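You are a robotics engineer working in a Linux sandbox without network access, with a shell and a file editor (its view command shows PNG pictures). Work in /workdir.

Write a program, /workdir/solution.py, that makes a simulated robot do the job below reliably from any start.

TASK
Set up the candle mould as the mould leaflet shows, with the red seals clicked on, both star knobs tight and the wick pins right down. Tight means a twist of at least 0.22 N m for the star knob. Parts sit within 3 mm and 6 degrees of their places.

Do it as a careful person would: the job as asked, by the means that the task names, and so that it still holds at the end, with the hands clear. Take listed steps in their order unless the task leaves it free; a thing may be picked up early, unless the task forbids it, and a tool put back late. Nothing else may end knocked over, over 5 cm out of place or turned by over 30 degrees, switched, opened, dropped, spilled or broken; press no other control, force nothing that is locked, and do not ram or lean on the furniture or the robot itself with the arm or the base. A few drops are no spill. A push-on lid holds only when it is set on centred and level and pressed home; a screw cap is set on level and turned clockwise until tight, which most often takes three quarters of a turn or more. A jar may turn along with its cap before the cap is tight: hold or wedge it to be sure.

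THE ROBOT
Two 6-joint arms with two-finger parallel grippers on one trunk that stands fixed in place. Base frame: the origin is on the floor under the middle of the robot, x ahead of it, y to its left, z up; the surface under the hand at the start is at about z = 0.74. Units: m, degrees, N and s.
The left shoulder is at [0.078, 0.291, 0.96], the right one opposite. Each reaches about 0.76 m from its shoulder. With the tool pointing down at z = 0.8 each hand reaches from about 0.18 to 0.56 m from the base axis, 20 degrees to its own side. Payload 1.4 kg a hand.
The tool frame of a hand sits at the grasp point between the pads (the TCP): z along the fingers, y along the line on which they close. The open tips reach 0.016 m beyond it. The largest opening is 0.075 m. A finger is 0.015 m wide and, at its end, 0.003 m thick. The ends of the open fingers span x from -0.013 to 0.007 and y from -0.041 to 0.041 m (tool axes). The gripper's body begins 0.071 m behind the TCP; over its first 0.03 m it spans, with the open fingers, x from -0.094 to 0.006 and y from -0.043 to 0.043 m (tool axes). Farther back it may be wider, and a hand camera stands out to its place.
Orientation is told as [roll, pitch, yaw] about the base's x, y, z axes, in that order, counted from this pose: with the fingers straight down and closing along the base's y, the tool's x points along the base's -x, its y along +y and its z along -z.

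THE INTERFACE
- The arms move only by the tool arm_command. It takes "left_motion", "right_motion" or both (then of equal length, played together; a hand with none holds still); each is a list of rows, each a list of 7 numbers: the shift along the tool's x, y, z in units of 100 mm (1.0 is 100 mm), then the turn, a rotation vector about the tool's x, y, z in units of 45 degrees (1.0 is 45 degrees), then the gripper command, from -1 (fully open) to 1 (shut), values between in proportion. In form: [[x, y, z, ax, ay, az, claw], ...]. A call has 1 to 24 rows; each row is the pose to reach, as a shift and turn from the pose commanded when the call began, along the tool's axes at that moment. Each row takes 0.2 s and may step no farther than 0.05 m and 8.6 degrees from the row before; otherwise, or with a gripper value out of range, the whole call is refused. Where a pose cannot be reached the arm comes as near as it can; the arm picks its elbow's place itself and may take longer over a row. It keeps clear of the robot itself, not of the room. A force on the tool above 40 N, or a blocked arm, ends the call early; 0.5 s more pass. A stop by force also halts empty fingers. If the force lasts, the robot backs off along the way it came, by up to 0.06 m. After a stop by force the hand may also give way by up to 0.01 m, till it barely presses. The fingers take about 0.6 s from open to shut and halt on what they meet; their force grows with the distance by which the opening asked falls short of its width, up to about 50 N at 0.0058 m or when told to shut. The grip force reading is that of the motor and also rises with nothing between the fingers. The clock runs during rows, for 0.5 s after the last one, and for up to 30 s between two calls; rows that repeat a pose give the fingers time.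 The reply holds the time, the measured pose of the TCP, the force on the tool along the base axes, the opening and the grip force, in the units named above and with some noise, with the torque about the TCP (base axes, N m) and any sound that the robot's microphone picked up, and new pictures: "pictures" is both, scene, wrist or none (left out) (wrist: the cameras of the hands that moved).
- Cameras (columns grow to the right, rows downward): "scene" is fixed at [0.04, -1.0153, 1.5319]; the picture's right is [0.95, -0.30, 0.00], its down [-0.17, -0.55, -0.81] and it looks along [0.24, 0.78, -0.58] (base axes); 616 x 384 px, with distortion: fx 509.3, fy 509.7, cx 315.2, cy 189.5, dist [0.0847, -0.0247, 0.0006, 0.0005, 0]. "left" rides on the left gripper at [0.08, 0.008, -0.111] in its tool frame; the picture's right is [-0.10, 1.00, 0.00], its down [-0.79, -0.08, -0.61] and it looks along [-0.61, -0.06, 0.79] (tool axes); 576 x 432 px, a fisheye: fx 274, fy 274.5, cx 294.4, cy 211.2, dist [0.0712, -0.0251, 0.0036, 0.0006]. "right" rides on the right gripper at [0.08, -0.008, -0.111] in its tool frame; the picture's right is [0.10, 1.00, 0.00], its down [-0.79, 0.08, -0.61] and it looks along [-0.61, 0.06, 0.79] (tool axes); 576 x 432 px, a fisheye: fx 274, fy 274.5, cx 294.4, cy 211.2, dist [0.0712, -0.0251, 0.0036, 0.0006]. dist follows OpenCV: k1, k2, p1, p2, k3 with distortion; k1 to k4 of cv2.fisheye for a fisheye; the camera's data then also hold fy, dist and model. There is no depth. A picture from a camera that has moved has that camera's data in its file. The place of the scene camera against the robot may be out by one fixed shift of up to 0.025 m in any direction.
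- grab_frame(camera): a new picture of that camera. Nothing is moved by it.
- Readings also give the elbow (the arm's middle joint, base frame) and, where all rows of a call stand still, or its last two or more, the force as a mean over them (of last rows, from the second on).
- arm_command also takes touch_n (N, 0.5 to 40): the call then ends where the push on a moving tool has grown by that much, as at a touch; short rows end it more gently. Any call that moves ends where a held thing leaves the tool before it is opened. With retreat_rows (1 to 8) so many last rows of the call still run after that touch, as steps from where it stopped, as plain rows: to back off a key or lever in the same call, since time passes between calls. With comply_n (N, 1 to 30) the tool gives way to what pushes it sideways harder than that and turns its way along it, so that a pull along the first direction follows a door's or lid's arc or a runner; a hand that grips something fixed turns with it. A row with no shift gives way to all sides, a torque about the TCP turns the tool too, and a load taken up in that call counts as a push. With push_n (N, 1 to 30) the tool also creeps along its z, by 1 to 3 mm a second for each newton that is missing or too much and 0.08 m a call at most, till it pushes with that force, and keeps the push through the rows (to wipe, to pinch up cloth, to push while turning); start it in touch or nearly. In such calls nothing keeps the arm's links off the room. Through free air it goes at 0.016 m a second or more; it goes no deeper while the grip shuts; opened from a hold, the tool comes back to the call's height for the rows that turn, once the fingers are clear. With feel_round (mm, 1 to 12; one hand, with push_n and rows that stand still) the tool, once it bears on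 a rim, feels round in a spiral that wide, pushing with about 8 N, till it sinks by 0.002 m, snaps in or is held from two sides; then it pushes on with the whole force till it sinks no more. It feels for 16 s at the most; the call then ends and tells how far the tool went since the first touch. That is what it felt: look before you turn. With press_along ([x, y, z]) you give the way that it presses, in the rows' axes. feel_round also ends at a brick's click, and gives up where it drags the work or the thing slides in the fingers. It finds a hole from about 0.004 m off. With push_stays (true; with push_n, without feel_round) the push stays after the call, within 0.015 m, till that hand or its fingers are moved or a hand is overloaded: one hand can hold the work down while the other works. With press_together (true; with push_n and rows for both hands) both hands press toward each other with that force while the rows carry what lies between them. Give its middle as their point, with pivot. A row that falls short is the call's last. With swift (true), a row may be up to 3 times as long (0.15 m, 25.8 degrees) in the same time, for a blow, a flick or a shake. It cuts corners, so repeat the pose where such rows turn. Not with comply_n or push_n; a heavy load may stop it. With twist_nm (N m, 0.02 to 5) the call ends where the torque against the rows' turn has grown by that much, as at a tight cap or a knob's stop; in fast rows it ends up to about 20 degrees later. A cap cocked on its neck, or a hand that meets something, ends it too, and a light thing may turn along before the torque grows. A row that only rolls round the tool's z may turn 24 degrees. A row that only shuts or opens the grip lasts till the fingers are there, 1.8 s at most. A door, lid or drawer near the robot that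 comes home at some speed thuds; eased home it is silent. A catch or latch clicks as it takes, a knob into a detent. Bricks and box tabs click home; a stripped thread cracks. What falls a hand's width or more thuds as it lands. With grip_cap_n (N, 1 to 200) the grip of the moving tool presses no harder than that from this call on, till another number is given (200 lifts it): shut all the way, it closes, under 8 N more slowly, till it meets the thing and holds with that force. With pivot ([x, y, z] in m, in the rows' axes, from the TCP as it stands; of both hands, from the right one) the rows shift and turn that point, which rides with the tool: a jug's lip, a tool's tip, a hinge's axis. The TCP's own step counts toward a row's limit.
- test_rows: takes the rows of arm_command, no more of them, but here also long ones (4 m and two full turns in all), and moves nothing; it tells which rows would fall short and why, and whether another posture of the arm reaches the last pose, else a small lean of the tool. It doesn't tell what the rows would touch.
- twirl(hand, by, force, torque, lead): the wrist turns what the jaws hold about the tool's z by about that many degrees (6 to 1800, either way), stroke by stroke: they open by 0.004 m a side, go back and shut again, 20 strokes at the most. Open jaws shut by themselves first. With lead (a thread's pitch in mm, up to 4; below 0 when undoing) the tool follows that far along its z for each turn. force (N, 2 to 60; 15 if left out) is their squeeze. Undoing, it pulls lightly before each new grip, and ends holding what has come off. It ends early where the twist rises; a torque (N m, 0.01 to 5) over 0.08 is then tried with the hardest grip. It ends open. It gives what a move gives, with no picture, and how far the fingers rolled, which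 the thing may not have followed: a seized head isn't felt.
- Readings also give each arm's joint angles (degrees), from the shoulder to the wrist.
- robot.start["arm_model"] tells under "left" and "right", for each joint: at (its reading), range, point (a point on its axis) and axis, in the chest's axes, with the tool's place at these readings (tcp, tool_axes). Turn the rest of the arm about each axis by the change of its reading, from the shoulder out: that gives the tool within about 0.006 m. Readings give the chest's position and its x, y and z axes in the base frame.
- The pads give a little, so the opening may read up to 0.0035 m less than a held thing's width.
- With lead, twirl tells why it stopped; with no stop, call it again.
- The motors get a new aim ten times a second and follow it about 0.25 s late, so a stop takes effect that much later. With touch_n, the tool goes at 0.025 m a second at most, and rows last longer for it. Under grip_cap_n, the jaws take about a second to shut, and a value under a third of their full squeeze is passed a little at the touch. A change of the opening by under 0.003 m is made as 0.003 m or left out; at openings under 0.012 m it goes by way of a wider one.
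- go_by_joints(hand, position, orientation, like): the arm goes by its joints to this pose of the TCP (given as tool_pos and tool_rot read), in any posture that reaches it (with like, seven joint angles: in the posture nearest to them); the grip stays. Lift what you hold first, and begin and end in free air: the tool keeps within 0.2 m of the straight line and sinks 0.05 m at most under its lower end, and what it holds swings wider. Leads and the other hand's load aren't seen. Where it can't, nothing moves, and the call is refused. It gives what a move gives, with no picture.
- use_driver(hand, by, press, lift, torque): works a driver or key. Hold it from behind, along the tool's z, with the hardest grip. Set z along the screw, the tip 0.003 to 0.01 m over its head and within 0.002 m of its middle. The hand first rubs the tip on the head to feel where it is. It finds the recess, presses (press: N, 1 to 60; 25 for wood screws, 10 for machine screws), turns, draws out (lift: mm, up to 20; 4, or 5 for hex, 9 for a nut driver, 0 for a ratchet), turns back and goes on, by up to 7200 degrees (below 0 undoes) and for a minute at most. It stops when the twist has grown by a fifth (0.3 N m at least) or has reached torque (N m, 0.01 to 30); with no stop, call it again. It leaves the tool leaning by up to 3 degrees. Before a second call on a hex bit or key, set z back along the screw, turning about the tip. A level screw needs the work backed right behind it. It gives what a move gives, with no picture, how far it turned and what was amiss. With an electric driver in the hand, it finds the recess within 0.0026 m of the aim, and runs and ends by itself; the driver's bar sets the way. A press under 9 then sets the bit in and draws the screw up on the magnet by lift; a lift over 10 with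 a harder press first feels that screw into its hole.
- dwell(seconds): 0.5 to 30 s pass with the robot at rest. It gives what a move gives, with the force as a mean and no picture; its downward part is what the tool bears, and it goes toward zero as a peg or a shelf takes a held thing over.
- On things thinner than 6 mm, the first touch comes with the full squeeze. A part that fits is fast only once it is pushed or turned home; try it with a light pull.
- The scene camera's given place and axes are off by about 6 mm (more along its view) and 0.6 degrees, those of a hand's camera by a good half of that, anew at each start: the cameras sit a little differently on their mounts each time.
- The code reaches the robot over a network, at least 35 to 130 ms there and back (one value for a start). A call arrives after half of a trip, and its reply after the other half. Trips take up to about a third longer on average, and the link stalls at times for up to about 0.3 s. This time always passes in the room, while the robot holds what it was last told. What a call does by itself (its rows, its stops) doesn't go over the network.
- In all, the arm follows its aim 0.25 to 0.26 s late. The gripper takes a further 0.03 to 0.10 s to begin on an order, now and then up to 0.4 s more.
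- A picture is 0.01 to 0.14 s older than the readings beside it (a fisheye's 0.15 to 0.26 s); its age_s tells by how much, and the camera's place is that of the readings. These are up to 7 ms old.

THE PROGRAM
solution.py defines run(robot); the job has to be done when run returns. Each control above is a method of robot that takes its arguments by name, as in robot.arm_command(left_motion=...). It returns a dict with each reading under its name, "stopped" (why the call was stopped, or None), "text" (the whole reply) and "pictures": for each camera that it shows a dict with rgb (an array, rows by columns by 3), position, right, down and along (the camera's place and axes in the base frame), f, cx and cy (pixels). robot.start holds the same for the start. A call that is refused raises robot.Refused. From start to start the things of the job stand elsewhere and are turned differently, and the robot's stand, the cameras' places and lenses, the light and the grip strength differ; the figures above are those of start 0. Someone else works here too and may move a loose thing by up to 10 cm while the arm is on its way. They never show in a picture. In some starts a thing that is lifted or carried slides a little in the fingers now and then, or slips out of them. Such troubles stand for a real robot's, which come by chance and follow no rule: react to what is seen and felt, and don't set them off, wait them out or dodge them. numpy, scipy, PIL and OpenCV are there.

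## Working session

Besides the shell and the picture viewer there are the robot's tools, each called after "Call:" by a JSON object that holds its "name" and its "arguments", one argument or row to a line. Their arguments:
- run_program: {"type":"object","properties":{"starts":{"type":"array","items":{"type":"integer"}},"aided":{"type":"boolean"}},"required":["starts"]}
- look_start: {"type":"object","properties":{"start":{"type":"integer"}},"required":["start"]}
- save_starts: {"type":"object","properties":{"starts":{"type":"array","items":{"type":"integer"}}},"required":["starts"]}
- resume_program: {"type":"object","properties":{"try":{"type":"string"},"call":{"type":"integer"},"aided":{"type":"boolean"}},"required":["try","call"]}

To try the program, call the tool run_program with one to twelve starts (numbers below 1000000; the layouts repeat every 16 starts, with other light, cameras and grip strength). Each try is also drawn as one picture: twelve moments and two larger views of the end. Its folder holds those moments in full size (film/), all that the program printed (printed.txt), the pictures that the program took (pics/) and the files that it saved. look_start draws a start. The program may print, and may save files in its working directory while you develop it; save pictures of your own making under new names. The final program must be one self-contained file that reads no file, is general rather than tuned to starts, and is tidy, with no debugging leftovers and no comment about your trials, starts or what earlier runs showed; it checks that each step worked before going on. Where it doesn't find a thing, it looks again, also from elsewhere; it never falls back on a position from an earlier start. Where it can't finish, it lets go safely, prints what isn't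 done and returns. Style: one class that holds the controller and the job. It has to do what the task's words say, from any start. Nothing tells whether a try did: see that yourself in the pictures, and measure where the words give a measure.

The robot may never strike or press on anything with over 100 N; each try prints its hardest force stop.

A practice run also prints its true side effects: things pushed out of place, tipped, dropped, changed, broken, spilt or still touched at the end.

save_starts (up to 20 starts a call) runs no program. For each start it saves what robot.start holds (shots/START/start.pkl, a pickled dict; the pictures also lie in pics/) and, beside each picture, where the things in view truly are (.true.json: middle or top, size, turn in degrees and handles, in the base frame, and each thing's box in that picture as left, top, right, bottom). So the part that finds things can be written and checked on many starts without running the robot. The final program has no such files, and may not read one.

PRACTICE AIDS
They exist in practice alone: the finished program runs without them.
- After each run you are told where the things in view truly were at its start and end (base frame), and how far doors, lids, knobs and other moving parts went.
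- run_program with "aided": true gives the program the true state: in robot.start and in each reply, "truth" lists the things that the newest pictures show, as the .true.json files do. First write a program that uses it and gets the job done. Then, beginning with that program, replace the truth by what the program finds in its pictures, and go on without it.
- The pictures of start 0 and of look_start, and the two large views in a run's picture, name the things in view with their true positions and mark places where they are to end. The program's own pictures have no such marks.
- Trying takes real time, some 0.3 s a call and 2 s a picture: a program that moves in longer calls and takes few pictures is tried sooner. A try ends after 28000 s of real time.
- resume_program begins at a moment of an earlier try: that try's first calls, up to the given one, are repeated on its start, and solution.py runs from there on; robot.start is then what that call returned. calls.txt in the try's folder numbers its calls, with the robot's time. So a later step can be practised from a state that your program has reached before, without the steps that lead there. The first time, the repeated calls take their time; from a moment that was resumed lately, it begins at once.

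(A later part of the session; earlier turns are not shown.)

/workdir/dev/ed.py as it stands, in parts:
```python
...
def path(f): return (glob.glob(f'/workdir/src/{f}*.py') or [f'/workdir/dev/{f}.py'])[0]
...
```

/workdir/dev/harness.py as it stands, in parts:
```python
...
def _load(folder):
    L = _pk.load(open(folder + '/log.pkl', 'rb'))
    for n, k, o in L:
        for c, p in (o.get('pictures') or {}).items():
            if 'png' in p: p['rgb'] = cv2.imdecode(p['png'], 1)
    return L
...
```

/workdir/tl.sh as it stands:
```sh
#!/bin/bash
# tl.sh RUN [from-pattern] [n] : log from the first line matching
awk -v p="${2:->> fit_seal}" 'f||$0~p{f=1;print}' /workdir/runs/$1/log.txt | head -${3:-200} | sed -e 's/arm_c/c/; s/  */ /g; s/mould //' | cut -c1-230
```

```bash
cd /workdir && sed -n 532,546p runs/015_start0/log.txt | sed -e 's/arm_c/c/; s/  */ /g; s/mould //' | cut -c1-200 | grep -v "fit base\|SNAP"; sed -n 349,352p runs/015_start5/log.txt | cut -c1-150;  ./tl.sh 015_start5 ">> install star knob" 400 | grep -v "SNAP\|true\|fit base" | cut -c1-170 | awk 'NR<75'
```

```text
 plan right cost 2 tilt 0 from [-28 -301] to [0 -93]
>> take
#231 369s r c2 [0.8 -1.8 123.1] [90 -5 1] F [-3 -1 0] [0.04 0.02 -0.01] w57.3 49N 
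#232 373s r c19 [-28.9 -300.2 170.1] [-10 -0 0] F [0 -1 -3] [0.02 0.01 0.01] w57.3 49N 
#233 374s r c1 [-28.8 -300.2 170.2] [-10 -0 0] F [1 0 -2] [0.00 -0.01 0.00] w57.3 49N 
#234 375s r c1P [-28.8 -300.2 170.2] [-10 -0 0] F [-0 0 -2] [0.01 0.02 0.02] w57.3 48N 
 fit star knob v[234] s0.38/112 b0.0 [-28.5 -301.2 -0.0][0.0 0.0 -34.8] d [-0.3 -0.5 -0.0] [0.0 -0.0 -4.9]
 fit star knob v[234] s0.78/108 b0.0 [-28.2 -301.0 0.0][-0.0 0.0 2.6] d [0.1 -0.3 0.0] [-0.0 0.0 12.6]
 fit star knob v[234] s0.77/108 b-0.0 [-28.2 -300.9 0.1][-0.0 -0.0 6.1] d [0.1 -0.2 0.1] [-0.0 -0.0 -3.9]
#235 377s r c8 [-29.3 -298.7 48.1] [-10 -1 0] F [-1 -0 2] [0.00 -0.01 -0.03] w57.3 48N 
#236 378s r c1 [-29.4 -298.7 48.2] [-10 -1 0] F [1 0 1] [0.02 -0.02 0.03] w57.3 49N 
#237 379s r c1P [-29.4 -298.7 48.2] [-10 -1 0] F [0 -0 2] [0.01 -0.07 0.01] w57.3 49N 
 fit star knob v[237] s0.17/111 b-0.1 [-26.2 -301.1 0.2][0.0 0.0 -18.1] d [2.0 -0.1 0.2] [0.0 0.0 -0.7]
 fit star knob v[237] s0.30/110 b0.0 [-28.6 -300.9 0.0][0.0 0.0 5.5] d [-0.4 0.1 0.0] [0.0 0.0 2.8]
 fit star knob v[237] s0.19/113 b-0.3 [-27.0 -299.6 0.1][0.0 0.0 20.6] d [1.2 1.3 0.1] [0.0 0.0 -2.1]
   plan right cost 5 tilt 0 from [116 5] to [0 -30]
>> take
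#155 260s l arm_c24  [60.8 487.4 272.5] [6 -26 0]  F [-2 0 -0] [0.04 -0.04 0.01] w60.1 0N  
#156 264s l arm_c16  [-226.8 635.7 278.7] [52 -13 -1]  F [1 1 2] [0.02 -0.01 0.02] w60.1 0N  
>> install star knob
>> plan star knob
 plan right cost 3 tilt 0 from [-18 -257] to [0 -93]
>> take
#261 416s r c2 [0.2 -3.1 126.7] [90 0 0] F [-1 0 -1] [-0.02 -0.02 0.02] w51.8 0N 
#262 421s r c24 [-14.5 -234.5 174.5] [-24 -1 0] F [-3 0 -1] [-0.03 0.01 -0.01] w51.8 0N 
#263 422s r c3 [-19.3 -253.1 174.3] [-35 -0 -0] F [-1 1 0] [0.02 -0.03 0.01] w51.8 0N 
#264 423s r c1 [-19.2 -253.1 174.3] [-35 -0 -0] F [-1 0 0] [-0.01 -0.02 0.01] w51.8 0N 
#265 424s r c1P [-19.2 -253.1 174.2] [-35 -0 -0] F [-1 0 -0] [0.03 -0.01 0.01] w51.8 0N 
 fit star knob v[265] s0.88/112 b0.2 [-18.9 -257.6 -0.1][0.0 0.0 -65.0] d [-0.7 -0.9 -0.1] [0.1 0.0 -9.9]
 fit star knob v[265] s0.41/108 b0.2 [-19.0 -257.4 0.2][0.0 0.0 -36.2] d [-0.8 -0.7 0.2] [0.0 -0.0 -1.1]
 fit star knob v[265] s0.89/111 b0.2 [-18.8 -257.5 0.0][0.0 0.0 -7.2] d [-0.6 -0.8 0.0] [0.0 0.0 7.9]
#266 426s r c8 [-22.3 -256.9 44.6] [-35 0 -0] F [0 0 0] [-0.08 0.01 -0.02] w51.8 0N 
#267 427s r c1 [-22.4 -256.8 44.5] [-35 0 -0] F [-0 0 0] [0.01 0.01 0.00] w51.8 0N 
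#268 428s r c1P [-22.4 -256.8 44.5] [-35 0 -0] F [-1 1 0] [-0.04 0.05 0.04] w51.8 0N 
 fit star knob v[268] s0.38/110 b0.0 [-18.4 -257.6 0.0][-0.0 -0.0 -18.6] d [0.4 -0.2 0.0] [-0.0 -0.0 8.7]
 fit star knob v[268] s0.88/113 b0.1 [-18.5 -257.5 -0.0][-0.0 0.0 -6.1] d [0.3 -0.0 -0.0] [-0.0 0.0 1.2]
 fit star knob v[268] s0.88/113 b0.1 [-18.4 -257.5 -0.1][0.0 -0.0 -5.4] d [0.4 -0.1 -0.1] [0.0 -0.0 -18.2]
#269 428s r c1 [-23.0 -256.4 43.5] [-35 0 0] F [2 -1 -0] [0.00 0.01 0.01] w51.8 0N 
#270 430s r c5 {'touch_n': 12} [-21.4 -256.7 26.4] [-35 -0 -0] F [0 0 1] [0.00 0.04 0.04] w51.8 0N 
#271 431s r c3 [-22.0 -255.8 22.1] [-35 -0 -0] F [-1 -1 2] [-0.01 0.00 0.01] w51.8 0N 
#272 433s r c2 {'grip_cap_n': 40} [-21.5 -255.7 21.1] [-35 -0 -0] F [0 -0 0] [0.03 0.01 0.02] w33.0 37N 
#273 434s r c4 [-20.9 -256.1 39.2] [-35 -0 -0] load[-17.8 -257.9 18.2][-0.1 -0.1 -5.4] F [2 -1 -1] [-0.05 -0.01 -0.01] w33.0 37N 
#274 435s r c1 [-20.9 -256.1 39.1] [-35 -0 -0] load[-17.8 -257.9 18.1][-0.1 -0.1 -5.4] F [2 -0 -0] [-0.01 -0.03 0.01] w33.0 37N 
#275 436s r c1P [-20.9 -256.1 39.1] [-35 -0 -0] load[-17.8 -257.9 18.1][-0.1 -0.1 -5.4] F [2 -1 -1] [0.00 0.01 0.00] w33.0 38N 
 fit star knob v[275] s0.82/100 b0.0 [-18.1 -257.8 17.7][0.3 -0.2 -5.5] d [-0.3 0.1 -0.4] [0.4 -0.1 -0.1]
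>> bring right
#276 439s r c15 [-2.9 -90.5 162.5] [-74 0 -0] load[-2.0 -93.6 141.0][0.1 0.2 -44.4] F [0 -1 1] [0.01 0.02 -0.01] w33.0 37N 
>> line_up right
#277 440s r c1 [-3.5 -90.5 161.4] [-74 0 -1] load[-2.6 -93.6 139.9][0.1 0.3 -44.5] F [1 0 0] [0.01 0.04 -0.01] w33.0 37N 
#278 441s r c1P [-3.5 -90.5 161.4] [-74 0 -1] load[-2.6 -93.6 139.9][0.1 0.3 -44.5] F [0 -1 -0] [0.04 0.06 0.01] w33.0 37N 
 fit star knob v[278] s0.70/100 b0.0 [-2.6 -93.7 139.7][0.3 0.4 -44.5] d [0.1 -0.1 -0.2] [0.1 0.0 0.0]
#279 442s r c1 [-2.5 -89.9 159.5] [-74 -0 -0] load[-1.5 -93.2 137.8][0.2 0.3 -44.7] F [2 -1 0] [0.02 0.03 0.02] w33.0 37N 
#280 443s r c1 [-2.5 -90.1 159.3] [-74 -0 -0] load[-1.5 -93.4 137.6][0.2 0.3 -44.7] F [2 -0 0] [-0.01 -0.02 0.00] w33.0 37N 
#281 444s r c1P [-2.6 -90.1 159.2] [-74 -0 -0] load[-1.6 -93.4 137.5][0.2 0.3 -44.7] F [1 -0 0] [0.01 0.02 0.01] w33.0 37N 
 fit star knob v[281] s0.69/100 b-0.1 [-1.5 -93.7 137.0][-0.0 -0.0 -44.6] d [0.2 -0.4 -0.5] [-0.3 -0.2 0.0]
#282 444s r c1 [0.0 -89.4 160.2] [-75 0 -0] load[1.3 -93.0 138.0][0.1 -0.2 -45.0] F [-3 0 -1] [-0.01 -0.03 0.01] w33.0 37N 
#283 445s r c1 [0.1 -89.3 160.2] [-75 0 -0] load[1.4 -92.9 138.0][0.1 -0.2 -45.0] F [-2 -1 -1] [0.02 -0.03 0.00] w33.0 37N 
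#284 446s r c1P [0.1 -89.3 160.2] [-75 0 -0] load[1.4 -92.9 138.0][0.2 -0.3 -45.0] F [-1 -0 -1] [-0.01 -0.01 0.02] w33.0 37N 
 fit star knob v[284] s0.68/101 b0.0 [1.3 -92.8 138.2][0.1 -0.3 -45.1] d [-0.0 0.1 0.2] [-0.1 -0.1 -0.1]
#285 447s r c1 [-0.8 -89.6 159.5] [-75 0 -0] load[0.4 -93.1 137.5][-0.0 -0.2 -45.1] F [0 1 0] [0.02 -0.01 0.00] w33.0 37N 
#286 447s r c1 [-0.8 -89.6 159.4] [-75 0 -0] load[0.4 -93.1 137.4][-0.0 -0.2 -45.1] F [1 0 -0] [0.00 -0.02 0.02] w33.0 37N 
#287 448s r c1P [-0.8 -89.6 159.4] [-75 0 -0] load[0.4 -93.1 137.4][-0.0 -0.2 -45.1] F [0 0 -0] [-0.02 0.00 -0.02] w33.0 37N 
 fit star knob v[287] s0.72/101 b-0.0 [0.4 -93.1 137.4][-0.0 -0.2 -45.0] d [0.0 -0.0 -0.0] [-0.0 -0.0 0.1]
#288 452s r c14 {'touch_n': 5} [-0.6 -90.1 127.0] [-75 -0 -1] load[0.5 -93.7 105.0][-0.4 -0.1 -45.1] F [-3 1 -1] [-0.03 -0.03 -0.01] w33.0 37N stopped in row 14 (right ha
>> fit_knob right
>> release right
#289 453s r c2 [0.2 -89.5 127.8] [-75 -0 -1] F [-2 0 0] [0.04 -0.03 0.02] w52.1 0N 
#290 454s r c3 [0.4 -88.8 154.6] [-75 -0 -1] F [-1 -1 -2] [0.00 -0.03 0.00] w52.1 0N 
#291 455s r c2 [0.9 -88.8 155.0] [-75 -0 -1] F [-0 -1 -1] [0.03 -0.01 0.03] w52.1 0N 
#292 460s r c24 [-1.7 -95.8 157.2] [89 -0 -0] F [0 0 0] [-0.03 0.03 -0.03] w52.1 0N 
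#293 461s r c1 [-1.8 -95.8 157.0] [89 -0 -0] F [0 -1 1] [0.00 0.00 0.03] w52.1 0N 
#294 462s r c1P [-1.9 -95.8 156.9] [89 -0 -0] F [-0 0 0] [-0.02 0.01 -0.01] w52.1 0N 
#295 464s r c7 [-0.3 -96.2 125.6] [90 -0 -0] F [1 1 1] [0.01 0.03 0.00] w52.1 0N 
#296 466s r c2 {'grip_cap_n': 35} [-0.5 -96.0 125.2] [90 -0 0] F [3 0 5] [0.11 0.26 -0.03] w32.3 33N 
#297 471s r c22 {'twist_nm': 0.2} [-0.9 -91.1 125.2] [-74 0 -0] F [0 -1 3] [0.11 -0.33 0.04] w32.3 33N 
#298 472s r c2 [-2.4 -90.6 124.0] [-74 0 -0] F [1 -1 -0] [0.03 0.00 0.04] w52.1 0N 
#299 478s r c23 [0.2 -96.2 124.3] [90 -0 0] F [3 1 -1] [0.03 0.03 -0.01] w52.1 0N 
#300 479s r c2 {'grip_cap_n': 35} [-0.5 -95.7 125.5] [90 -0 0] F [2 1 2] [-0.02 0.26 -0.01] w33.0 32N 
#301 484s r c22 {'twist_nm': 0.2} [-0.6 -91.5 125.2] [-74 -0 -0] F [2 -1 2] [-0.03 -0.01 0.05] w33.0 32N 
#302 485s r c2 [-0.1 -91.3 125.0] [-75 -0 -0] F [-1 0 1] [-0.02 0.00 0.04] w52.1 0N 
#303 490s r c23 [-0.4 -96.3 123.6] [90 -0 0] F [1 0 0] [-0.04 0.01 -0.02] w52.1 0N 
#304 492s r c2 {'grip_cap_n': 35} [-0.3 -96.3 124.6] [90 -0 0] F [-2 -1 0] [0.00 -0.02 0.02] w32.3 33N 
#305 497s r c22 {'twist_nm': 0.2} [-1.0 -89.8 124.5] [-75 -0 0] F [4 -2 3] [0.01 0.31 0.03] w32.3 33N 
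#306 499s r c2 [-1.1 -90.2 124.3] [-75 -0 -0] F [-0 -0 -0] [-0.01 0.01 0.00] w52.1 0N 
#307 504s r c23 [-0.5 -95.6 123.6] [90 -0 0] F [3 -0 -0] [-0.06 0.03 -0.03] w52.1 0N 
#308 506s r c2 {'grip_cap_n': 35} [-0.3 -95.8 124.9] [90 -0 0] F [-1 -0 -0] [-0.01 -0.03 -0.01] w33.0 32N 
#309 511s r c22 {'twist_nm': 0.2} [-0.7 -90.9 124.8] [-74 -0 -0] F [1 -1 3] [0.01 -0.31 0.02] w33.0 32N 
#310 512s r c2 [-0.3 -90.5 124.6] [-75 -0 -0] F [1 -1 -0] [-0.02 0.01 0.03] w52.1 0N 
#311 517s r c23 [-0.2 -96.5 123.5] [89 -0 0] F [2 1 -0] [0.04 -0.01 -0.04] w52.1 0N 
#312 519s r c2 {'grip_cap_n': 35} [-0.4 -95.7 124.9] [90 -0 0] F [2 -0 2] [0.01 0.04 0.03] w32.3 33N 
#313 524s r c22 {'twist_nm': 0.2} [-0.7 -91.0 124.6] [-74 -0 -0] F [-0 -1 1] [0.14 -0.36 0.05] w32.3 32N 
#314 525s r c2 [-0.4 -90.7 124.9] [-74 -0 -0] F [-2 -0 -0] [-0.01 -0.01 0.04] w52.1 0N 
#315 530s r c23 [-0.6 -95.9 123.6] [90 -0 0] F [1 0 -0] [0.01 0.03 -0.01] w52.1 0N 
```

```bash
cd /workdir && ./tl.sh 015_start5 "^#345" 1000 | grep -v "SNAP\|fit base\|>> " | awk '/^#3[4-6]/||/fit star/&&n++<3' | cut -c1-150 | head -28; echo; ./tl.sh 015_start5 ">> install wick bar" 75 | grep -v "SNAP\|>> \| c1 " | cut -c1-165 | tail -n +8
```

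```text
#345 629s r c22 {'twist_nm': 0.2} [-0.6 -91.3 122.8] [-74 -0 -0] F [1 -0 0] [0.01 0.13 0.08] w32.3 32N 
#346 630s r c2 [-1.1 -90.8 123.3] [-74 -1 -0] F [-1 -0 -0] [-0.05 -0.02 0.05] w52.1 0N 
#347 635s r c23 [-0.7 -95.5 123.3] [90 -0 0] F [2 0 -1] [-0.01 -0.01 -0.03] w52.1 0N 
#348 637s r c2 {'grip_cap_n': 35} [-0.1 -95.6 123.8] [90 -0 0] F [-2 0 0] [-0.09 0.08 -0.08] w33.0 32N 
#349 639s r c22 {'twist_nm': 0.2} [-0.9 -95.8 123.9] [60 0 -0] F [-0 2 3] [-0.06 -0.18 -0.05] w32.7 31N stopped in row 5 (right hand): the torque grew
#350 640s r c2 [-1.8 -96.0 122.6] [61 0 0] F [2 0 -0] [0.02 0.05 -0.04] w51.8 0N 
#351 641s r c5 [-1.6 -97.2 124.1] [90 -0 0] F [-1 0 0] [-0.02 -0.03 0.00] w51.8 0N 
#352 643s r c2 {'grip_cap_n': 60} [-0.1 -96.8 125.1] [91 0 0] F [0 0 1] [0.12 -0.46 0.00] w32.7 56N 
#353 644s r c2 [-0.3 -97.2 125.1] [88 0 0] F [-3 -2 1] [0.06 -0.39 0.18] w32.3 55N 
#354 645s r c2 [-0.5 -96.8 125.3] [84 0 1] F [-2 -2 1] [0.07 -0.28 0.17] w32.3 54N 
#355 646s r c2 [-0.6 -96.6 125.0] [81 0 0] F [-2 -1 -0] [0.07 -0.26 0.23] w32.0 53N 
#356 647s r c2 [-0.5 -97.1 125.3] [78 0 0] F [1 1 2] [-0.04 0.16 0.25] w32.0 53N 
#357 648s r c2 [-0.7 -96.3 125.0] [74 1 0] F [-2 -2 -0] [0.11 -0.08 0.29] w32.0 52N 
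#358 649s r c2 [-1.1 -97.2 124.8] [71 1 0] F [-5 1 -0] [-0.07 -0.40 0.38] w32.0 53N 
#359 650s r c2 [-1.3 -97.1 125.0] [68 0 0] F [-4 -1 -0] [-0.08 -0.44 0.52] w32.0 52N 
#360 651s r c2 [-1.2 -97.3 125.0] [64 0 0] F [-1 -2 1] [0.18 0.00 0.43] w32.0 53N 
#361 652s r c2 [-2.2 -96.5 125.8] [62 0 0] F [-2 0 -0] [-0.01 0.02 0.01] w52.1 0N 
#362 653s r c4 [-2.4 -96.6 153.2] [62 1 0] F [-0 0 -2] [0.02 -0.04 0.00] w52.1 0N 
#363 654s r c1 [-2.3 -96.8 153.3] [62 1 0] F [0 0 -1] [-0.01 -0.05 -0.02] w52.1 0N 
#364 655s r c1P [-2.3 -96.7 153.3] [62 1 0] F [0 0 -1] [0.01 -0.04 -0.03] w52.1 0N 
 fit star knob v[364] s0.57/103 b-0.0 [-0.3 -92.4 100.0][1.1 0.8 -68.9] d [-0.3 0.6 0.5] [1.3 0.1 -3.9]
 fit star knob v[364] s0.24/99 b0.2 [-0.7 -92.7 99.8][0.2 -0.1 -45.2] d [-0.7 0.3 0.3] [0.1 -0.2 -0.2]
 fit star knob v[364] s0.35/106 b0.1 [-0.5 -93.8 98.8][0.4 -0.7 -23.4] d [-0.5 -0.8 -0.7] [0.3 -0.7 1.6]
#365 658s r c2 [-2.2 -95.4 153.7] [62 1 0] F [1 -0 -1] [-0.01 -0.02 0.01] w52.1 0N 
#366 660s r c8 [105.4 -138.0 174.7] [54 -4 -5] F [-4 0 0] [0.02 -0.02 -0.04] w52.1 0N 
#367 661s r c1 [105.4 -138.0 174.8] [54 -4 -5] F [-3 -0 -0] [-0.01 -0.01 0.01] w52.1 0N 
#368 662s r c1P [105.5 -138.0 174.8] [54 -4 -5] F [-3 1 -0] [0.01 0.02 0.01] w52.1 0N 
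#369 664s r c8 [105.5 -139.4 48.1] [53 0 -0] F [1 0 0] [0.01 0.02 0.02] w52.1 0N 

#467 904s r c1P [-107.9 -154.5 41.4] [-94 -0 0] F [-0 -0 0] [0.01 0.04 -0.01] w36.0 0N 
 fit wick bar v[467] s1.00/215 b0.0 [-109.7 -157.7 -0.3][-0.0 -0.1 175.5] d [-0.3 -0.3 -0.3] [0.1 -0.0 -0.1]
#469 907s r c4 {'touch_n': 12} [-108.6 -155.2 22.0] [-94 0 -0] F [0 -1 0] [-0.02 0.04 0.03] w36.0 0N 
#470 908s r c3 [-110.8 -154.7 18.0] [-94 0 -0] F [-1 0 1] [0.04 0.02 0.02] w36.0 0N 
#471 909s r c2 {'grip_cap_n': 60} [-110.8 -154.6 17.1] [-94 0 -0] F [-1 0 1] [0.00 -0.01 -0.02] w17.2 56N 
#472 911s r c5 [-110.8 -154.6 41.7] [-94 0 -0] load[-109.7 -157.7 24.6][-0.1 0.0 175.5] F [0 0 -2] [-0.02 -0.04 -0.02] w17.2 57N 
 true wick bar [-111 -157 30] -94.0 0 foot 24
 true wick bar [-111 -157 30] -94.0 0 foot 24
#474 912s r c1P [-110.6 -154.7 41.7] [-94 0 -0] load[-109.5 -157.8 24.6][-0.1 0.0 175.5] F [0 0 -1] [-0.01 -0.03 0.02] w17.2 56N 
 true wick bar [-111 -157 30] -94.0 0 foot 24
 fit wick bar v[474] s0.91/128 b0.0 [-110.8 -157.8 24.0][-0.4 -0.1 175.6] d [-1.3 -0.0 -0.6] [0.0 -0.2 0.1]
#475 918s r c24 [-80.6 -104.1 181.3] [-12 -0 0] load[-77.3 -104.7 163.8][1.0 -0.1 -101.8] F [-1 -0 -1] [-0.01 -0.02 -0.02] w17.2 56N 
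 true wick bar [-78 -105 170] -12.0 1 foot 163
#476 923s r c24 [0.1 -3.9 157.3] [89 0 -0] load[0.2 -0.7 139.7][0.0 -0.0 -0.6] F [1 1 0] [-0.02 -0.01 -0.03] w17.2 56N 
 true wick bar [1 -2 147] 89.0 0 foot 141
 true wick bar [0 -2 146] 90.0 0 foot 140
#478 924s r c1P [-0.8 -4.2 156.5] [90 0 -0] load[-0.7 -1.0 138.8][-0.1 0.1 -0.4] F [1 0 0] [0.01 0.03 -0.03] w17.2 56N 
 true wick bar [0 -2 146] 90.0 0 foot 139
 fit wick bar v[478] s0.85/127 b-0.1 [-0.7 -1.3 139.1][-0.2 0.1 -0.5] d [0.0 -0.3 0.3] [-0.1 -0.0 -0.0]
 fit base v[478] s0.00/0 b0.0 [0.0 0.0 0.0][0.0 0.0 0.0] d [0.0 0.0 0.0] [0.0 0.0 0.0]
 true wick bar [0 -2 144] 90.0 0 foot 138
 true wick bar [0 -2 144] 90.0 0 foot 138
#481 927s r c1P [0.1 -3.7 155.0] [90 0 -0] load[0.1 -0.8 137.6][-0.2 0.2 -0.4] F [-1 -0 -0] [0.02 -0.02 -0.02] w16.8 56N 
 true wick bar [0 -2 144] 90.0 0 foot 138
 fit wick bar v[481] s0.85/126 b-0.0 [0.1 -1.0 137.9][-0.3 0.1 -0.4] d [0.0 -0.3 0.3] [-0.1 -0.0 -0.0]
 fit base v[481] s0.06/21 b-0.1 [0.5 0.0 0.1][-0.0 0.0 0.0] d [0.5 0.0 0.1] [-0.0 0.0 0.0]
 true wick bar [1 -1 143] 90.0 0 foot 137
 true wick bar [2 -1 143] 90.0 0 foot 137
#484 929s r c1P [1.0 -2.8 154.0] [90 -0 -1] load[1.2 -0.1 136.9][0.0 -0.2 -0.1] F [-2 -1 -1] [0.02 -0.01 -0.04] w16.8 56N 
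 true wick bar [2 -1 143] 90.0 0 foot 137
 fit wick bar v[484] s0.83/126 b-0.0 [1.2 -0.1 137.0][-0.1 -0.2 -0.1] d [0.0 -0.1 0.1] [-0.1 -0.1 -0.0]
 fit base v[484] s0.46/21 b-0.0 [0.1 0.0 0.0][-0.0 0.0 0.0] d [0.1 0.0 0.0] [-0.0 0.0 0.0]
 true wick bar [1 -1 143] 90.0 0 foot 137
 true wick bar [1 -1 143] 90.0 0 foot 137
#487 932s r c1P [-0.2 -2.8 153.6] [90 -0 -0] load[-0.0 -0.1 136.6][-0.2 -0.1 -0.0] F [2 1 -1] [-0.02 0.02 -0.02] w16.8 56N 
 true wick bar [1 -1 143] 90.0 0 foot 137
 fit wick bar v[487] s0.83/126 b-0.1 [-0.0 -0.1 136.6][-0.1 -0.2 -0.0] d [0.0 0.0 -0.0] [0.1 -0.0 -0.0]
 fit base v[487] s0.09/21 b-0.1 [0.3 0.0 0.0][-0.0 0.0 0.0] d [0.3 0.0 0.0] [-0.0 0.0 0.0]
#488 934s r c7 {'touch_n': 5} [-0.2 -3.4 136.7] [90 -0 -1] load[-0.1 -0.7 119.7][-0.0 -0.3 -0.0] F [-0 0 -0] [-0.02 0.01 -0.02] w16.8 56N stopped in row 7 (right han
 true wick bar [0 -1 126] 90.0 0 foot 120
#489 936s r c6 {'push_n': 8, 'press_along': [0.0, 0.01, 1.0]} [-0.1 -3.3 136.0] [90 -0 -1] load[0.0 -0.7 119.0][-0.1 -0.3 -0.0] F [-2 0 6] [0.14 0.08 0.01] w16.8 56N
 true wick bar [0 -1 126] 90.0 0 foot 120
#490 938s r c2 [-0.4 -3.5 136.5] [90 -0 -1] F [1 0 1] [-0.02 0.01 0.01] w36.0 0N 
#491 939s r c3 [0.1 -3.1 154.8] [90 0 -0] F [-1 -1 -1] [-0.01 0.00 0.03] w36.0 0N 
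#493 940s r c1P [0.3 -3.0 154.9] [90 -0 -1] F [0 0 -1] [0.01 -0.01 0.03] w36.0 0N 
```

```bash
cd /workdir && ./tl.sh 015_start5 "^#493" 400 | grep -v "SNAP\|>> \| c1 \|true" | sed -e 's/ F \[/ F[/; s/ \[[-0-9. ]*\] w/ w/' | cut -c1-150 | head -75
```

```text
#493 940s r c1P [0.3 -3.0 154.9] [90 -0 -1] F[0 0 -1] w36.0 0N 
 fit base v[493] s0.44/21 b-0.1 [0.5 0.0 0.1][-0.0 0.0 0.0] d [0.5 0.0 0.1] [-0.0 0.0 0.0]
 fit wick bar v[493] s0.86/185 b0.0 [-0.1 -0.5 120.2][-0.0 -0.5 0.1] d [-0.1 -0.5 0.7] [-0.0 -0.5 0.1]
 plan right cost 20 tilt 15 from [129 -204] to [0 -30]
#494 942s r c2 [0.5 -2.8 155.9] [90 -0 -1] F[-1 -1 -1] w32.0 0N 
#495 947s r c24 [124.7 -203.2 173.6] [-16 -15 1] F[-2 1 -1] w32.0 0N 
#497 949s r c1P [124.7 -203.2 173.7] [-16 -15 1] F[-3 0 -2] w32.0 0N 
 fit wick pin v[497] s0.99/101 b0.5 [127.9 -204.1 5.3][0.5 -0.1 -16.4] d [-1.2 -0.5 -0.7] [0.5 -0.2 -0.0]
#500 951s r c1P [121.8 -202.2 162.2] [-16 -14 0] F[1 -1 -0] w32.0 0N 
 fit wick pin v[500] s0.92/104 b0.5 [128.4 -202.3 5.4][0.5 -0.1 -16.4] d [0.4 1.7 -0.6] [0.5 -0.1 -0.0]
#502 953s r c4 {'touch_n': 12} [122.6 -200.2 140.3] [-16 -15 -0] F[3 -0 1] w32.0 0N 
#503 954s r c2 [123.1 -200.6 138.8] [-16 -15 -0] F[4 -2 -0] w32.0 0N 
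#504 955s r c2 {'grip_cap_n': 60} [123.0 -201.4 140.2] [-17 -15 -0] F[-4 1 -2] w12.5 56N 
#505 958s r c8 [124.5 -201.0 185.7] [-17 -16 0] load[131.1 -202.1 51.6][0.0 -0.5 -16.4] F[1 -0 1] w12.5 56N 
#507 959s r c1P [124.4 -201.0 185.5] [-17 -15 0] load[130.8 -202.0 51.4][0.0 -0.4 -16.4] F[1 -0 1] w12.5 56N 
 fit wick pin v[507] s1.00/88 b0.3 [134.9 -203.9 52.3][-0.2 -1.5 -16.4] d [4.1 -1.9 0.9] [-0.3 -1.1 -0.0]
#508 963s r c15 [-8.3 -32.4 268.4] [14 -14 -0] load[-1.6 -30.9 134.9][-0.2 0.2 14.3] F[3 1 1] w12.5 56N 
#510 964s r c1P [-8.4 -32.4 268.1] [14 -14 -0] load[-1.9 -31.0 134.6][-0.2 0.3 14.3] F[2 1 1] w12.5 56N 
 fit wick pin v[510] s0.94/87 b0.3 [-1.0 -30.2 134.4][0.1 -0.1 14.3] d [1.0 0.8 -0.2] [0.3 -0.3 -0.1]
 fit base v[510] s0.65/116 b0.1 [-0.1 0.5 -0.1][-0.0 -0.0 0.1] d [-0.1 0.5 -0.1] [-0.0 -0.0 0.1]
#513 967s r c1P [-7.0 -32.1 269.7] [15 -14 -0] load[1.1 -29.9 136.0][0.1 -0.3 14.9] F[-2 -1 -0] w12.5 56N 
 fit wick pin v[513] s0.89/88 b0.2 [1.2 -29.9 135.8][0.0 -0.4 14.9] d [0.1 0.0 -0.2] [-0.0 -0.0 0.0]
 fit base v[513] s0.74/88 b0.1 [0.3 1.1 0.1][-0.0 0.0 0.1] d [0.3 1.1 0.1] [-0.0 0.0 0.1]
#516 970s r c1P [-7.0 -31.7 269.6] [15 -14 -0] load[1.4 -29.4 135.8][0.0 -0.5 15.0] F[-2 -1 -1] w12.5 56N 
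 fit wick pin v[516] s0.88/88 b0.1 [3.0 -28.6 135.7][0.2 -1.1 15.0] d [1.6 0.7 -0.1] [0.2 -0.6 -0.0]
 fit base v[516] s0.64/87 b0.2 [0.3 1.1 0.1][-0.0 0.0 0.2] d [0.3 1.1 0.1] [-0.0 0.0 0.2]
#519 973s r c1P [-7.9 -31.8 268.4] [15 -13 -0] load[-1.2 -29.7 134.2][-0.0 0.3 15.2] F[3 0 1] w12.5 56N 
 fit wick pin v[519] s0.93/88 b0.2 [-1.4 -29.7 134.0][0.0 0.5 15.2] d [-0.2 -0.0 -0.2] [0.0 0.1 -0.0]
 fit base v[519] s0.78/96 b0.1 [0.2 0.5 0.0][-0.0 0.0 0.0] d [0.2 0.5 0.0] [-0.0 0.0 0.0]
#522 976s r c1P [-8.4 -32.0 268.6] [15 -13 -0] load[-1.7 -29.9 134.3][-0.0 0.4 15.3] F[3 1 0] w12.5 56N 
 fit wick pin v[522] s0.93/88 b0.2 [-1.4 -29.7 134.1][0.0 0.3 15.3] d [0.3 0.2 -0.1] [0.1 -0.1 -0.0]
 fit base v[522] s0.84/97 b0.1 [-0.0 -0.1 -0.1][-0.0 -0.0 0.1] d [-0.0 -0.1 -0.1] [-0.0 -0.0 0.1]
#524 978s r c24 {'touch_n': 5} [-8.5 -32.1 263.9] [15 -13 -0] load[-0.5 -29.6 129.5][0.1 -0.1 15.1] F[-1 -1 -2] w12.5 56N stopped in row 4 (right hand
#525 979s r c24 {'touch_n': 5} [-8.6 -32.0 263.7] [15 -13 -0] load[-0.6 -29.5 129.3][0.1 -0.1 15.1] F[-2 -0 -2] w12.5 56N stopped in row 3 (right hand
#526 980s r c2 [-6.6 -31.8 269.7] [15 -13 -0] load[1.6 -29.2 135.3][0.1 -0.2 15.1] F[-3 0 -2] w12.5 56N 
#528 982s r c1P [-6.6 -31.8 269.8] [15 -13 -0] load[1.6 -29.2 135.4][0.1 -0.2 15.1] F[-1 -0 -2] w12.5 56N 
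 fit wick pin v[528] s0.88/88 b0.2 [2.0 -28.9 135.3][0.2 -0.4 15.1] d [0.4 0.3 -0.1] [0.1 -0.1 -0.0]
 fit base v[528] s0.83/91 b0.1 [0.4 -0.5 -0.1][-0.1 0.0 0.3] d [0.4 -0.5 -0.1] [-0.1 0.0 0.3]
#531 985s r c1P [-6.1 -32.0 270.3] [15 -13 -0] load[2.0 -29.7 135.7][0.0 -0.1 14.8] F[-2 -1 -1] w12.5 56N 
 fit wick pin v[531] s0.92/88 b0.2 [2.2 -29.5 135.6][0.1 -0.2 14.7] d [0.2 0.2 -0.1] [0.1 -0.1 -0.0]
 fit base v[531] s0.78/91 b0.2 [0.7 -1.1 -0.1][-0.1 -0.0 0.3] d [0.7 -1.1 -0.1] [-0.1 -0.0 0.3]
#534 988s r c1P [-7.2 -31.2 269.4] [15 -13 -0] load[0.6 -28.8 134.7][0.1 -0.0 14.8] F[2 1 1] w12.5 56N 
 fit wick pin v[534] s0.90/88 b0.2 [1.4 -28.5 134.6][0.1 -0.3 14.8] d [0.7 0.2 -0.1] [0.0 -0.3 0.0]
 fit base v[534] s0.78/93 b0.1 [-0.1 -0.6 -0.3][-0.0 -0.0 0.1] d [-0.1 -0.6 -0.3] [-0.0 -0.0 0.1]
#537 990s r c1P [-8.3 -32.4 270.3] [15 -12 -1] load[-0.7 -30.2 135.5][-0.0 0.1 15.0] F[-0 -1 -1] w12.5 56N 
 fit wick pin v[537] s0.91/88 b0.2 [0.2 -29.8 135.3][0.1 -0.3 15.0] d [0.9 0.4 -0.2] [0.2 -0.3 -0.0]
 fit base v[537] s0.67/96 b0.1 [-0.1 -0.5 -0.3][-0.0 -0.0 0.1] d [-0.1 -0.5 -0.3] [-0.0 -0.0 0.1]
#538 996s r c24 {'touch_n': 5} [-11.4 -33.4 200.2] [15 -12 -1] load[-4.0 -31.1 65.1][0.0 0.2 15.0] F[0 -0 2] w12.5 56N 
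#539 1000s r c16 {'touch_n': 5} [-13.3 -34.2 165.3] [15 -11 -1] load[-7.5 -32.3 30.1][-0.1 0.9 14.9] F[-1 0 0] w12.5 56N stopped in row 14 (right hand
#540 1001s r c5 {'touch_n': 5} [-13.3 -34.1 165.2] [15 -11 -1] load[-7.5 -32.2 30.0][-0.1 0.9 14.9] F[-1 0 0] w12.5 56N stopped in row 3 (right hand):
#541 1006s r c24 [-8.4 -32.6 259.0] [15 -12 -1] load[0.4 -29.9 124.0][0.1 -0.4 15.0] F[-0 -0 -0] w12.5 56N 
#542 1007s r c3 [-7.3 -31.9 270.4] [15 -12 -1] load[1.5 -29.3 135.4][0.1 -0.4 15.0] F[-1 -1 0] w12.5 56N 
#544 1009s r c1P [-7.3 -31.9 270.3] [15 -12 -1] load[1.5 -29.3 135.3][0.1 -0.4 15.0] F[-0 -0 -1] w12.5 56N 
 fit wick pin v[544] s0.95/88 b0.0 [2.3 -28.6 135.2][0.3 -0.7 15.0] d [0.8 0.7 -0.1] [0.3 -0.3 -0.0]
 fit base v[544] s0.85/96 b0.1 [-0.3 0.0 -0.3][-0.0 -0.0 0.1] d [-0.3 0.0 -0.3] [-0.0 -0.0 0.1]
#547 1012s r c1P [-7.7 -32.4 270.6] [15 -12 -1] load[1.0 -29.7 135.5][0.1 -0.3 15.0] F[-1 -1 0] w12.5 56N 
 fit wick pin v[547] s0.97/88 b0.1 [2.4 -29.2 135.3][0.3 -0.9 15.0] d [1.4 0.6 -0.2] [0.2 -0.6 -0.0]
 fit base v[547] s0.87/97 b0.1 [-0.4 0.1 -0.3][-0.0 -0.0 0.1] d [-0.4 0.1 -0.3] [-0.0 -0.0 0.1]
#550 1014s r c1P [-8.7 -31.9 271.5] [15 -11 -1] load[-0.2 -29.3 136.0][0.1 -0.2 15.2] F[-2 -1 -0] w12.5 56N 
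 fit wick pin v[550] s0.97/88 b-0.1 [1.6 -28.6 135.9][0.3 -1.0 15.2] d [1.8 0.8 -0.1] [0.3 -0.8 -0.0]
 fit base v[550] s0.74/95 b0.1 [-0.3 0.8 -0.2][-0.0 -0.0 0.1] d [-0.3 0.8 -0.2] [-0.0 -0.0 0.1]
#553 1017s r c1P [-7.7 -32.8 270.7] [15 -10 -1] load[0.6 -30.2 135.0][0.1 -0.2 14.9] F[-2 -1 -1] w12.5 56N 
 fit wick pin v[553] s0.98/88 b-0.0 [1.7 -29.8 134.9][0.2 -0.7 14.9] d [1.0 0.4 -0.1] [0.2 -0.5 -0.0]
 fit base v[553] s0.84/95 b0.1 [-0.1 0.3 -0.2][-0.0 -0.0 0.1] d [-0.1 0.3 -0.2] [-0.0 -0.0 0.1]
#556 1020s r c1P [-8.7 -32.5 271.3] [15 -9 -1] load[-1.5 -30.5 135.3][-0.1 0.3 15.0] F[-3 -1 -1] w12.5 56N 
 fit wick pin v[556] s0.98/88 b-0.1 [-1.1 -30.4 135.3][-0.1 0.1 15.0] d [0.4 0.1 0.0] [0.0 -0.2 0.0]
 fit base v[556] s0.71/95 b0.1 [-0.5 0.2 -0.3][-0.0 -0.0 0.1] d [-0.5 0.2 -0.3] [-0.0 -0.0 0.1]
#558 1025s r c24 {'touch_n': 5} [-8.6 -31.9 231.7] [15 -9 -1] load[-2.0 -29.7 95.7][0.0 0.5 15.1] F[-2 -1 -2] w12.5 56N stopped in row 15 (right hand)
#559 1026s r c24 {'touch_n': 5} [-8.8 -32.4 231.2] [15 -9 -1] load[-1.9 -30.1 95.2][0.0 0.4 15.1] F[-2 0 -2] w12.5 56N stopped in row 2 (right hand): 
#560 1029s r c11 [-6.8 -33.0 270.8] [15 -10 -1] load[1.4 -30.5 134.9][0.1 -0.2 14.9] F[-2 -1 -1] w12.5 56N 
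#562 1030s r c1P [-6.7 -33.0 270.8] [15 -10 -1] load[1.5 -30.5 134.9][0.1 -0.2 14.9] F[-2 -0 -1] w12.5 56N 
 fit wick pin v[562] s0.95/88 b-0.1 [2.2 -30.1 135.0][0.2 -0.6 14.9] d [0.7 0.3 0.0] [0.2 -0.3 -0.0]
 fit base v[562] s0.82/95 b0.1 [0.0 -0.5 -0.2][-0.0 -0.0 0.1] d [0.0 -0.5 -0.2] [-0.0 -0.0 0.1]
#565 1033s r c1P [-7.7 -31.8 271.1] [15 -9 -1] load[0.7 -29.5 135.2][-0.0 -0.3 15.1] F[0 -1 -1] w12.5 56N 
 fit wick pin v[565] s0.94/88 b-0.1 [1.5 -29.2 135.2][0.0 -0.7 15.1] d [0.8 0.3 -0.0] [0.1 -0.4 0.0]
```

```bash
cd /workdir && cat > dev/p1.py <<'E'
import sys;sys.path.insert(0,'/workdir/dev')
from rp import *
from rp import _load
L=_load('/workdir/runs/015_start5')
ims=[L[n][2]['pictures']['right']['rgb'][...,::-1] for n in (507,537)]
top=np.hstack(ims)
cr=[cv2.resize(L[n][2]['pictures']['right']['rgb'][100:290,230:326,::-1],None,fx=3,fy=3,interpolation=cv2.INTER_CUBIC) for n in (507,510,537,556)]
cv2.imwrite('v/a.png',np.vstack([top,np.hstack(cr)]))
E
python3 dev/p1.py
```

```text
(no output)
```

View /workdir/v/a.png

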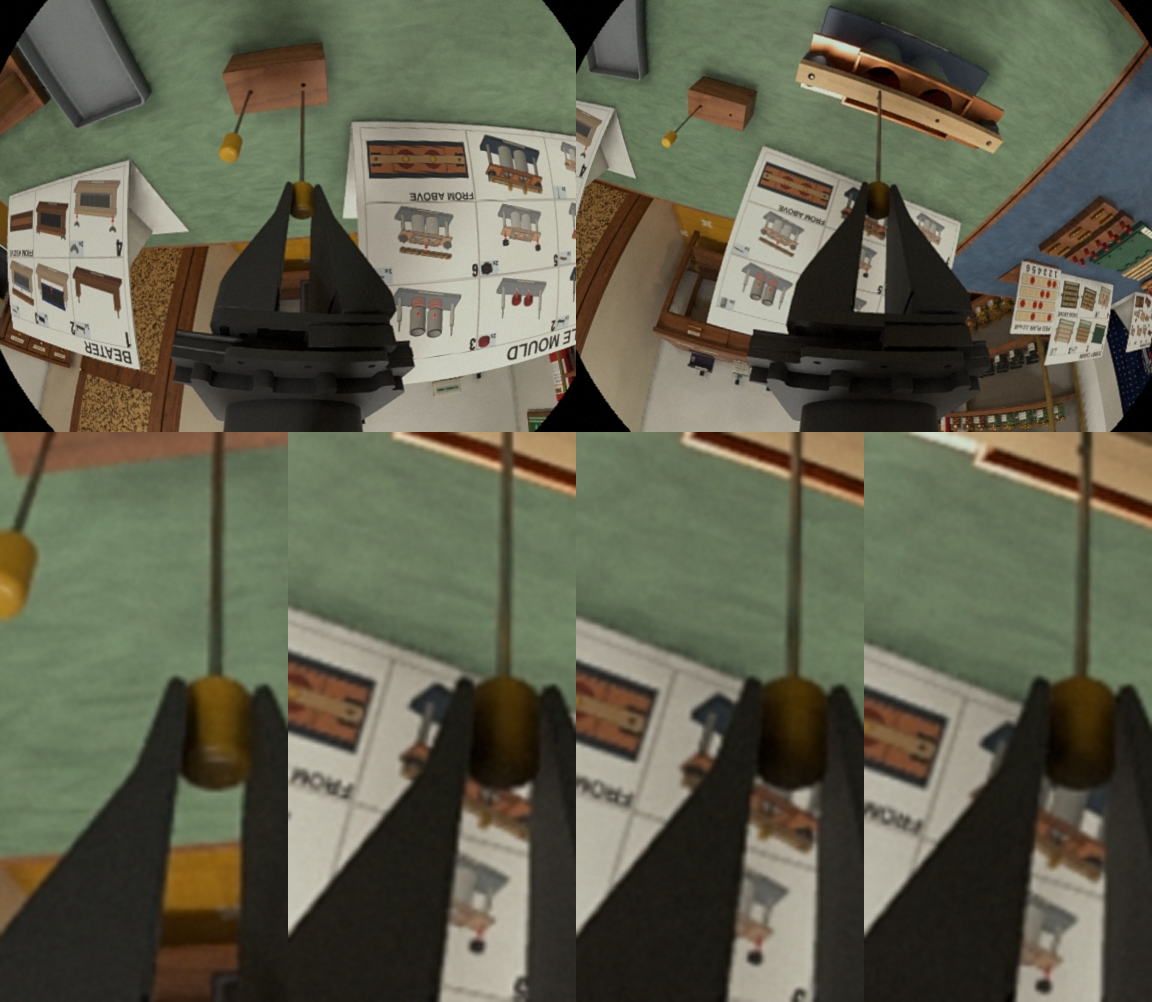

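```bash
cd /workdir && cat > dev/p1.py <<'E'
import sys;sys.path.insert(0,'/workdir/dev')
from rp import *
from rp import _load
L=_load('/workdir/runs/015_start5')
ns=(507,510,513,516,522,528,537,544,556,562,565,568)
cr=[]
for n in ns:
    im=cv2.resize(L[n][2]['pictures']['right']['rgb'][72:112,286:320,::-1],None,fx=6,fy=6,interpolation=cv2.INTER_CUBIC);cv2.putText(im,str(n),(3,14),0,.5,(255,255,0),1);cr.append(im)
cv2.imwrite('v/a.png',np.vstack([np.hstack(cr[:6]),np.hstack(cr[6:])]))
E
python3 dev/p1.py; ./tl.sh 015_start5 "^#565" 2000 | grep  "touch_n\|push_n\|!!\|>> [cr]" | sed -e 's/ F \[/ F[/; s/ \[[-0-9. ]*\] w/ w/' | cut -c1-130 | head -40
```

```text
#576 1047s r c24 {'touch_n': 5} [-10.0 -32.9 230.8] [15 -8 -1] load[-3.5 -31.1 94.8][-0.1 0.4 14.9] F[-0 -0 0] w12.5 56N stopped i
#577 1048s r c24 {'touch_n': 5} [-9.7 -32.7 230.5] [15 -8 -1] load[-3.4 -31.0 94.5][-0.1 0.5 14.9] F[-2 0 -1] w12.5 56N stopped in
#594 1069s r c24 {'touch_n': 5} [-7.9 -32.4 231.0] [15 -9 -1] load[-0.4 -30.1 95.4][0.1 -0.1 14.9] F[-3 -0 -2] w12.5 57N stopped i
#595 1074s r c24 {'touch_n': 5} [-12.2 -31.8 164.0] [15 -7 -1] load[-7.9 -29.3 28.3][0.3 1.2 15.1] F[-2 0 3] w12.5 56N 
#596 1076s r c3 {'touch_n': 5} [-13.0 -31.8 161.2] [15 -7 -0] load[-8.7 -29.1 25.5][0.4 1.2 15.1] F[-1 -0 0] w12.5 56N stopped in 
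#597 1078s r c8 {'push_n': 12, 'press_along': [0.13, 0.01, 0.99]} [-13.2 -32.0 159.7] [15 -8 -0] load[-8.5 -29.2 24.0][0.5 1.0 15.
>> release right
>> check right wick pin
#611 1094s r c4 {'touch_n': 12} [116.4 -248.9 142.6] [-16 -20 -0] F[2 0 0] w31.7 0N 
#620 1107s r c24 {'touch_n': 5} [-4.3 26.9 265.6] [30 -19 0] load[2.2 31.5 130.9][0.4 -0.4 29.7] F[-2 -0 -2] w12.5 56N stopped in 
#621 1108s r c24 {'touch_n': 5} [-3.8 26.8 265.4] [30 -19 0] load[2.4 31.5 130.7][0.5 -0.3 29.6] F[-1 -0 -1] w12.5 56N stopped in 
#631 1121s r c24 {'touch_n': 5} [-11.3 24.3 201.0] [30 -17 -0] load[-6.7 27.3 65.3][-0.2 1.0 30.2] F[-1 -1 2] w12.5 56N 
#632 1124s r c16 {'touch_n': 5} [-13.2 23.8 166.8] [30 -17 -0] load[-9.3 27.1 31.1][-0.0 1.2 30.3] F[-1 1 1] w12.5 55N stopped in 
#633 1125s r c6 {'touch_n': 5} [-13.1 23.6 166.9] [30 -17 -0] load[-9.1 27.2 31.2][0.1 1.1 30.2] F[-1 0 0] w12.5 56N stopped in ro
#647 1146s r c24 {'touch_n': 5} [-10.2 23.8 201.4] [30 -18 -1] load[-3.6 27.5 65.0][-0.2 0.4 29.8] F[-2 -1 -0] w12.5 56N 
#648 1149s r c16 {'touch_n': 5} [-13.2 23.1 164.2] [30 -17 -0] load[-8.5 26.8 27.8][-0.0 1.1 29.8] F[-0 -0 2] w12.5 56N stopped in
#649 1150s r c5 {'touch_n': 5} [-13.2 23.3 164.2] [30 -17 -0] load[-8.4 27.3 27.8][0.1 1.1 29.9] F[-1 0 1] w12.5 56N stopped in ro
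#663 1171s r c24 {'touch_n': 5} [-9.7 23.1 201.4] [31 -17 -1] load[-3.2 27.0 64.5][-0.2 0.6 30.2] F[1 0 1] w12.5 56N 
#664 1174s r c16 {'touch_n': 5} [-12.9 23.4 163.9] [30 -17 -0] load[-7.9 27.9 27.0][0.2 1.1 30.2] F[-1 0 1] w12.5 56N stopped in r
#665 1176s r c5 {'touch_n': 5} [-12.9 23.6 163.8] [30 -17 -0] load[-7.7 28.2 26.9][0.2 1.0 30.2] F[-2 -0 2] w12.5 56N stopped in r
#673 1192s r c24 {'touch_n': 5} [-10.0 23.6 201.4] [30 -18 -1] load[-2.4 28.4 64.5][0.0 0.1 29.9] F[0 0 -0] w12.5 56N 
#674 1195s r c16 {'touch_n': 5} [-13.4 24.5 164.0] [30 -17 -0] load[-8.0 29.4 27.0][0.3 1.0 30.1] F[-0 0 2] w12.5 57N stopped in r
#675 1196s r c5 {'touch_n': 5} [-13.2 24.2 164.0] [30 -17 -0] load[-7.4 29.3 27.0][0.3 0.8 30.0] F[-3 -0 -2] w12.5 56N stopped in 
!! bring the wick pin does not go into its place
!! install the wick pin does not go into its place
```

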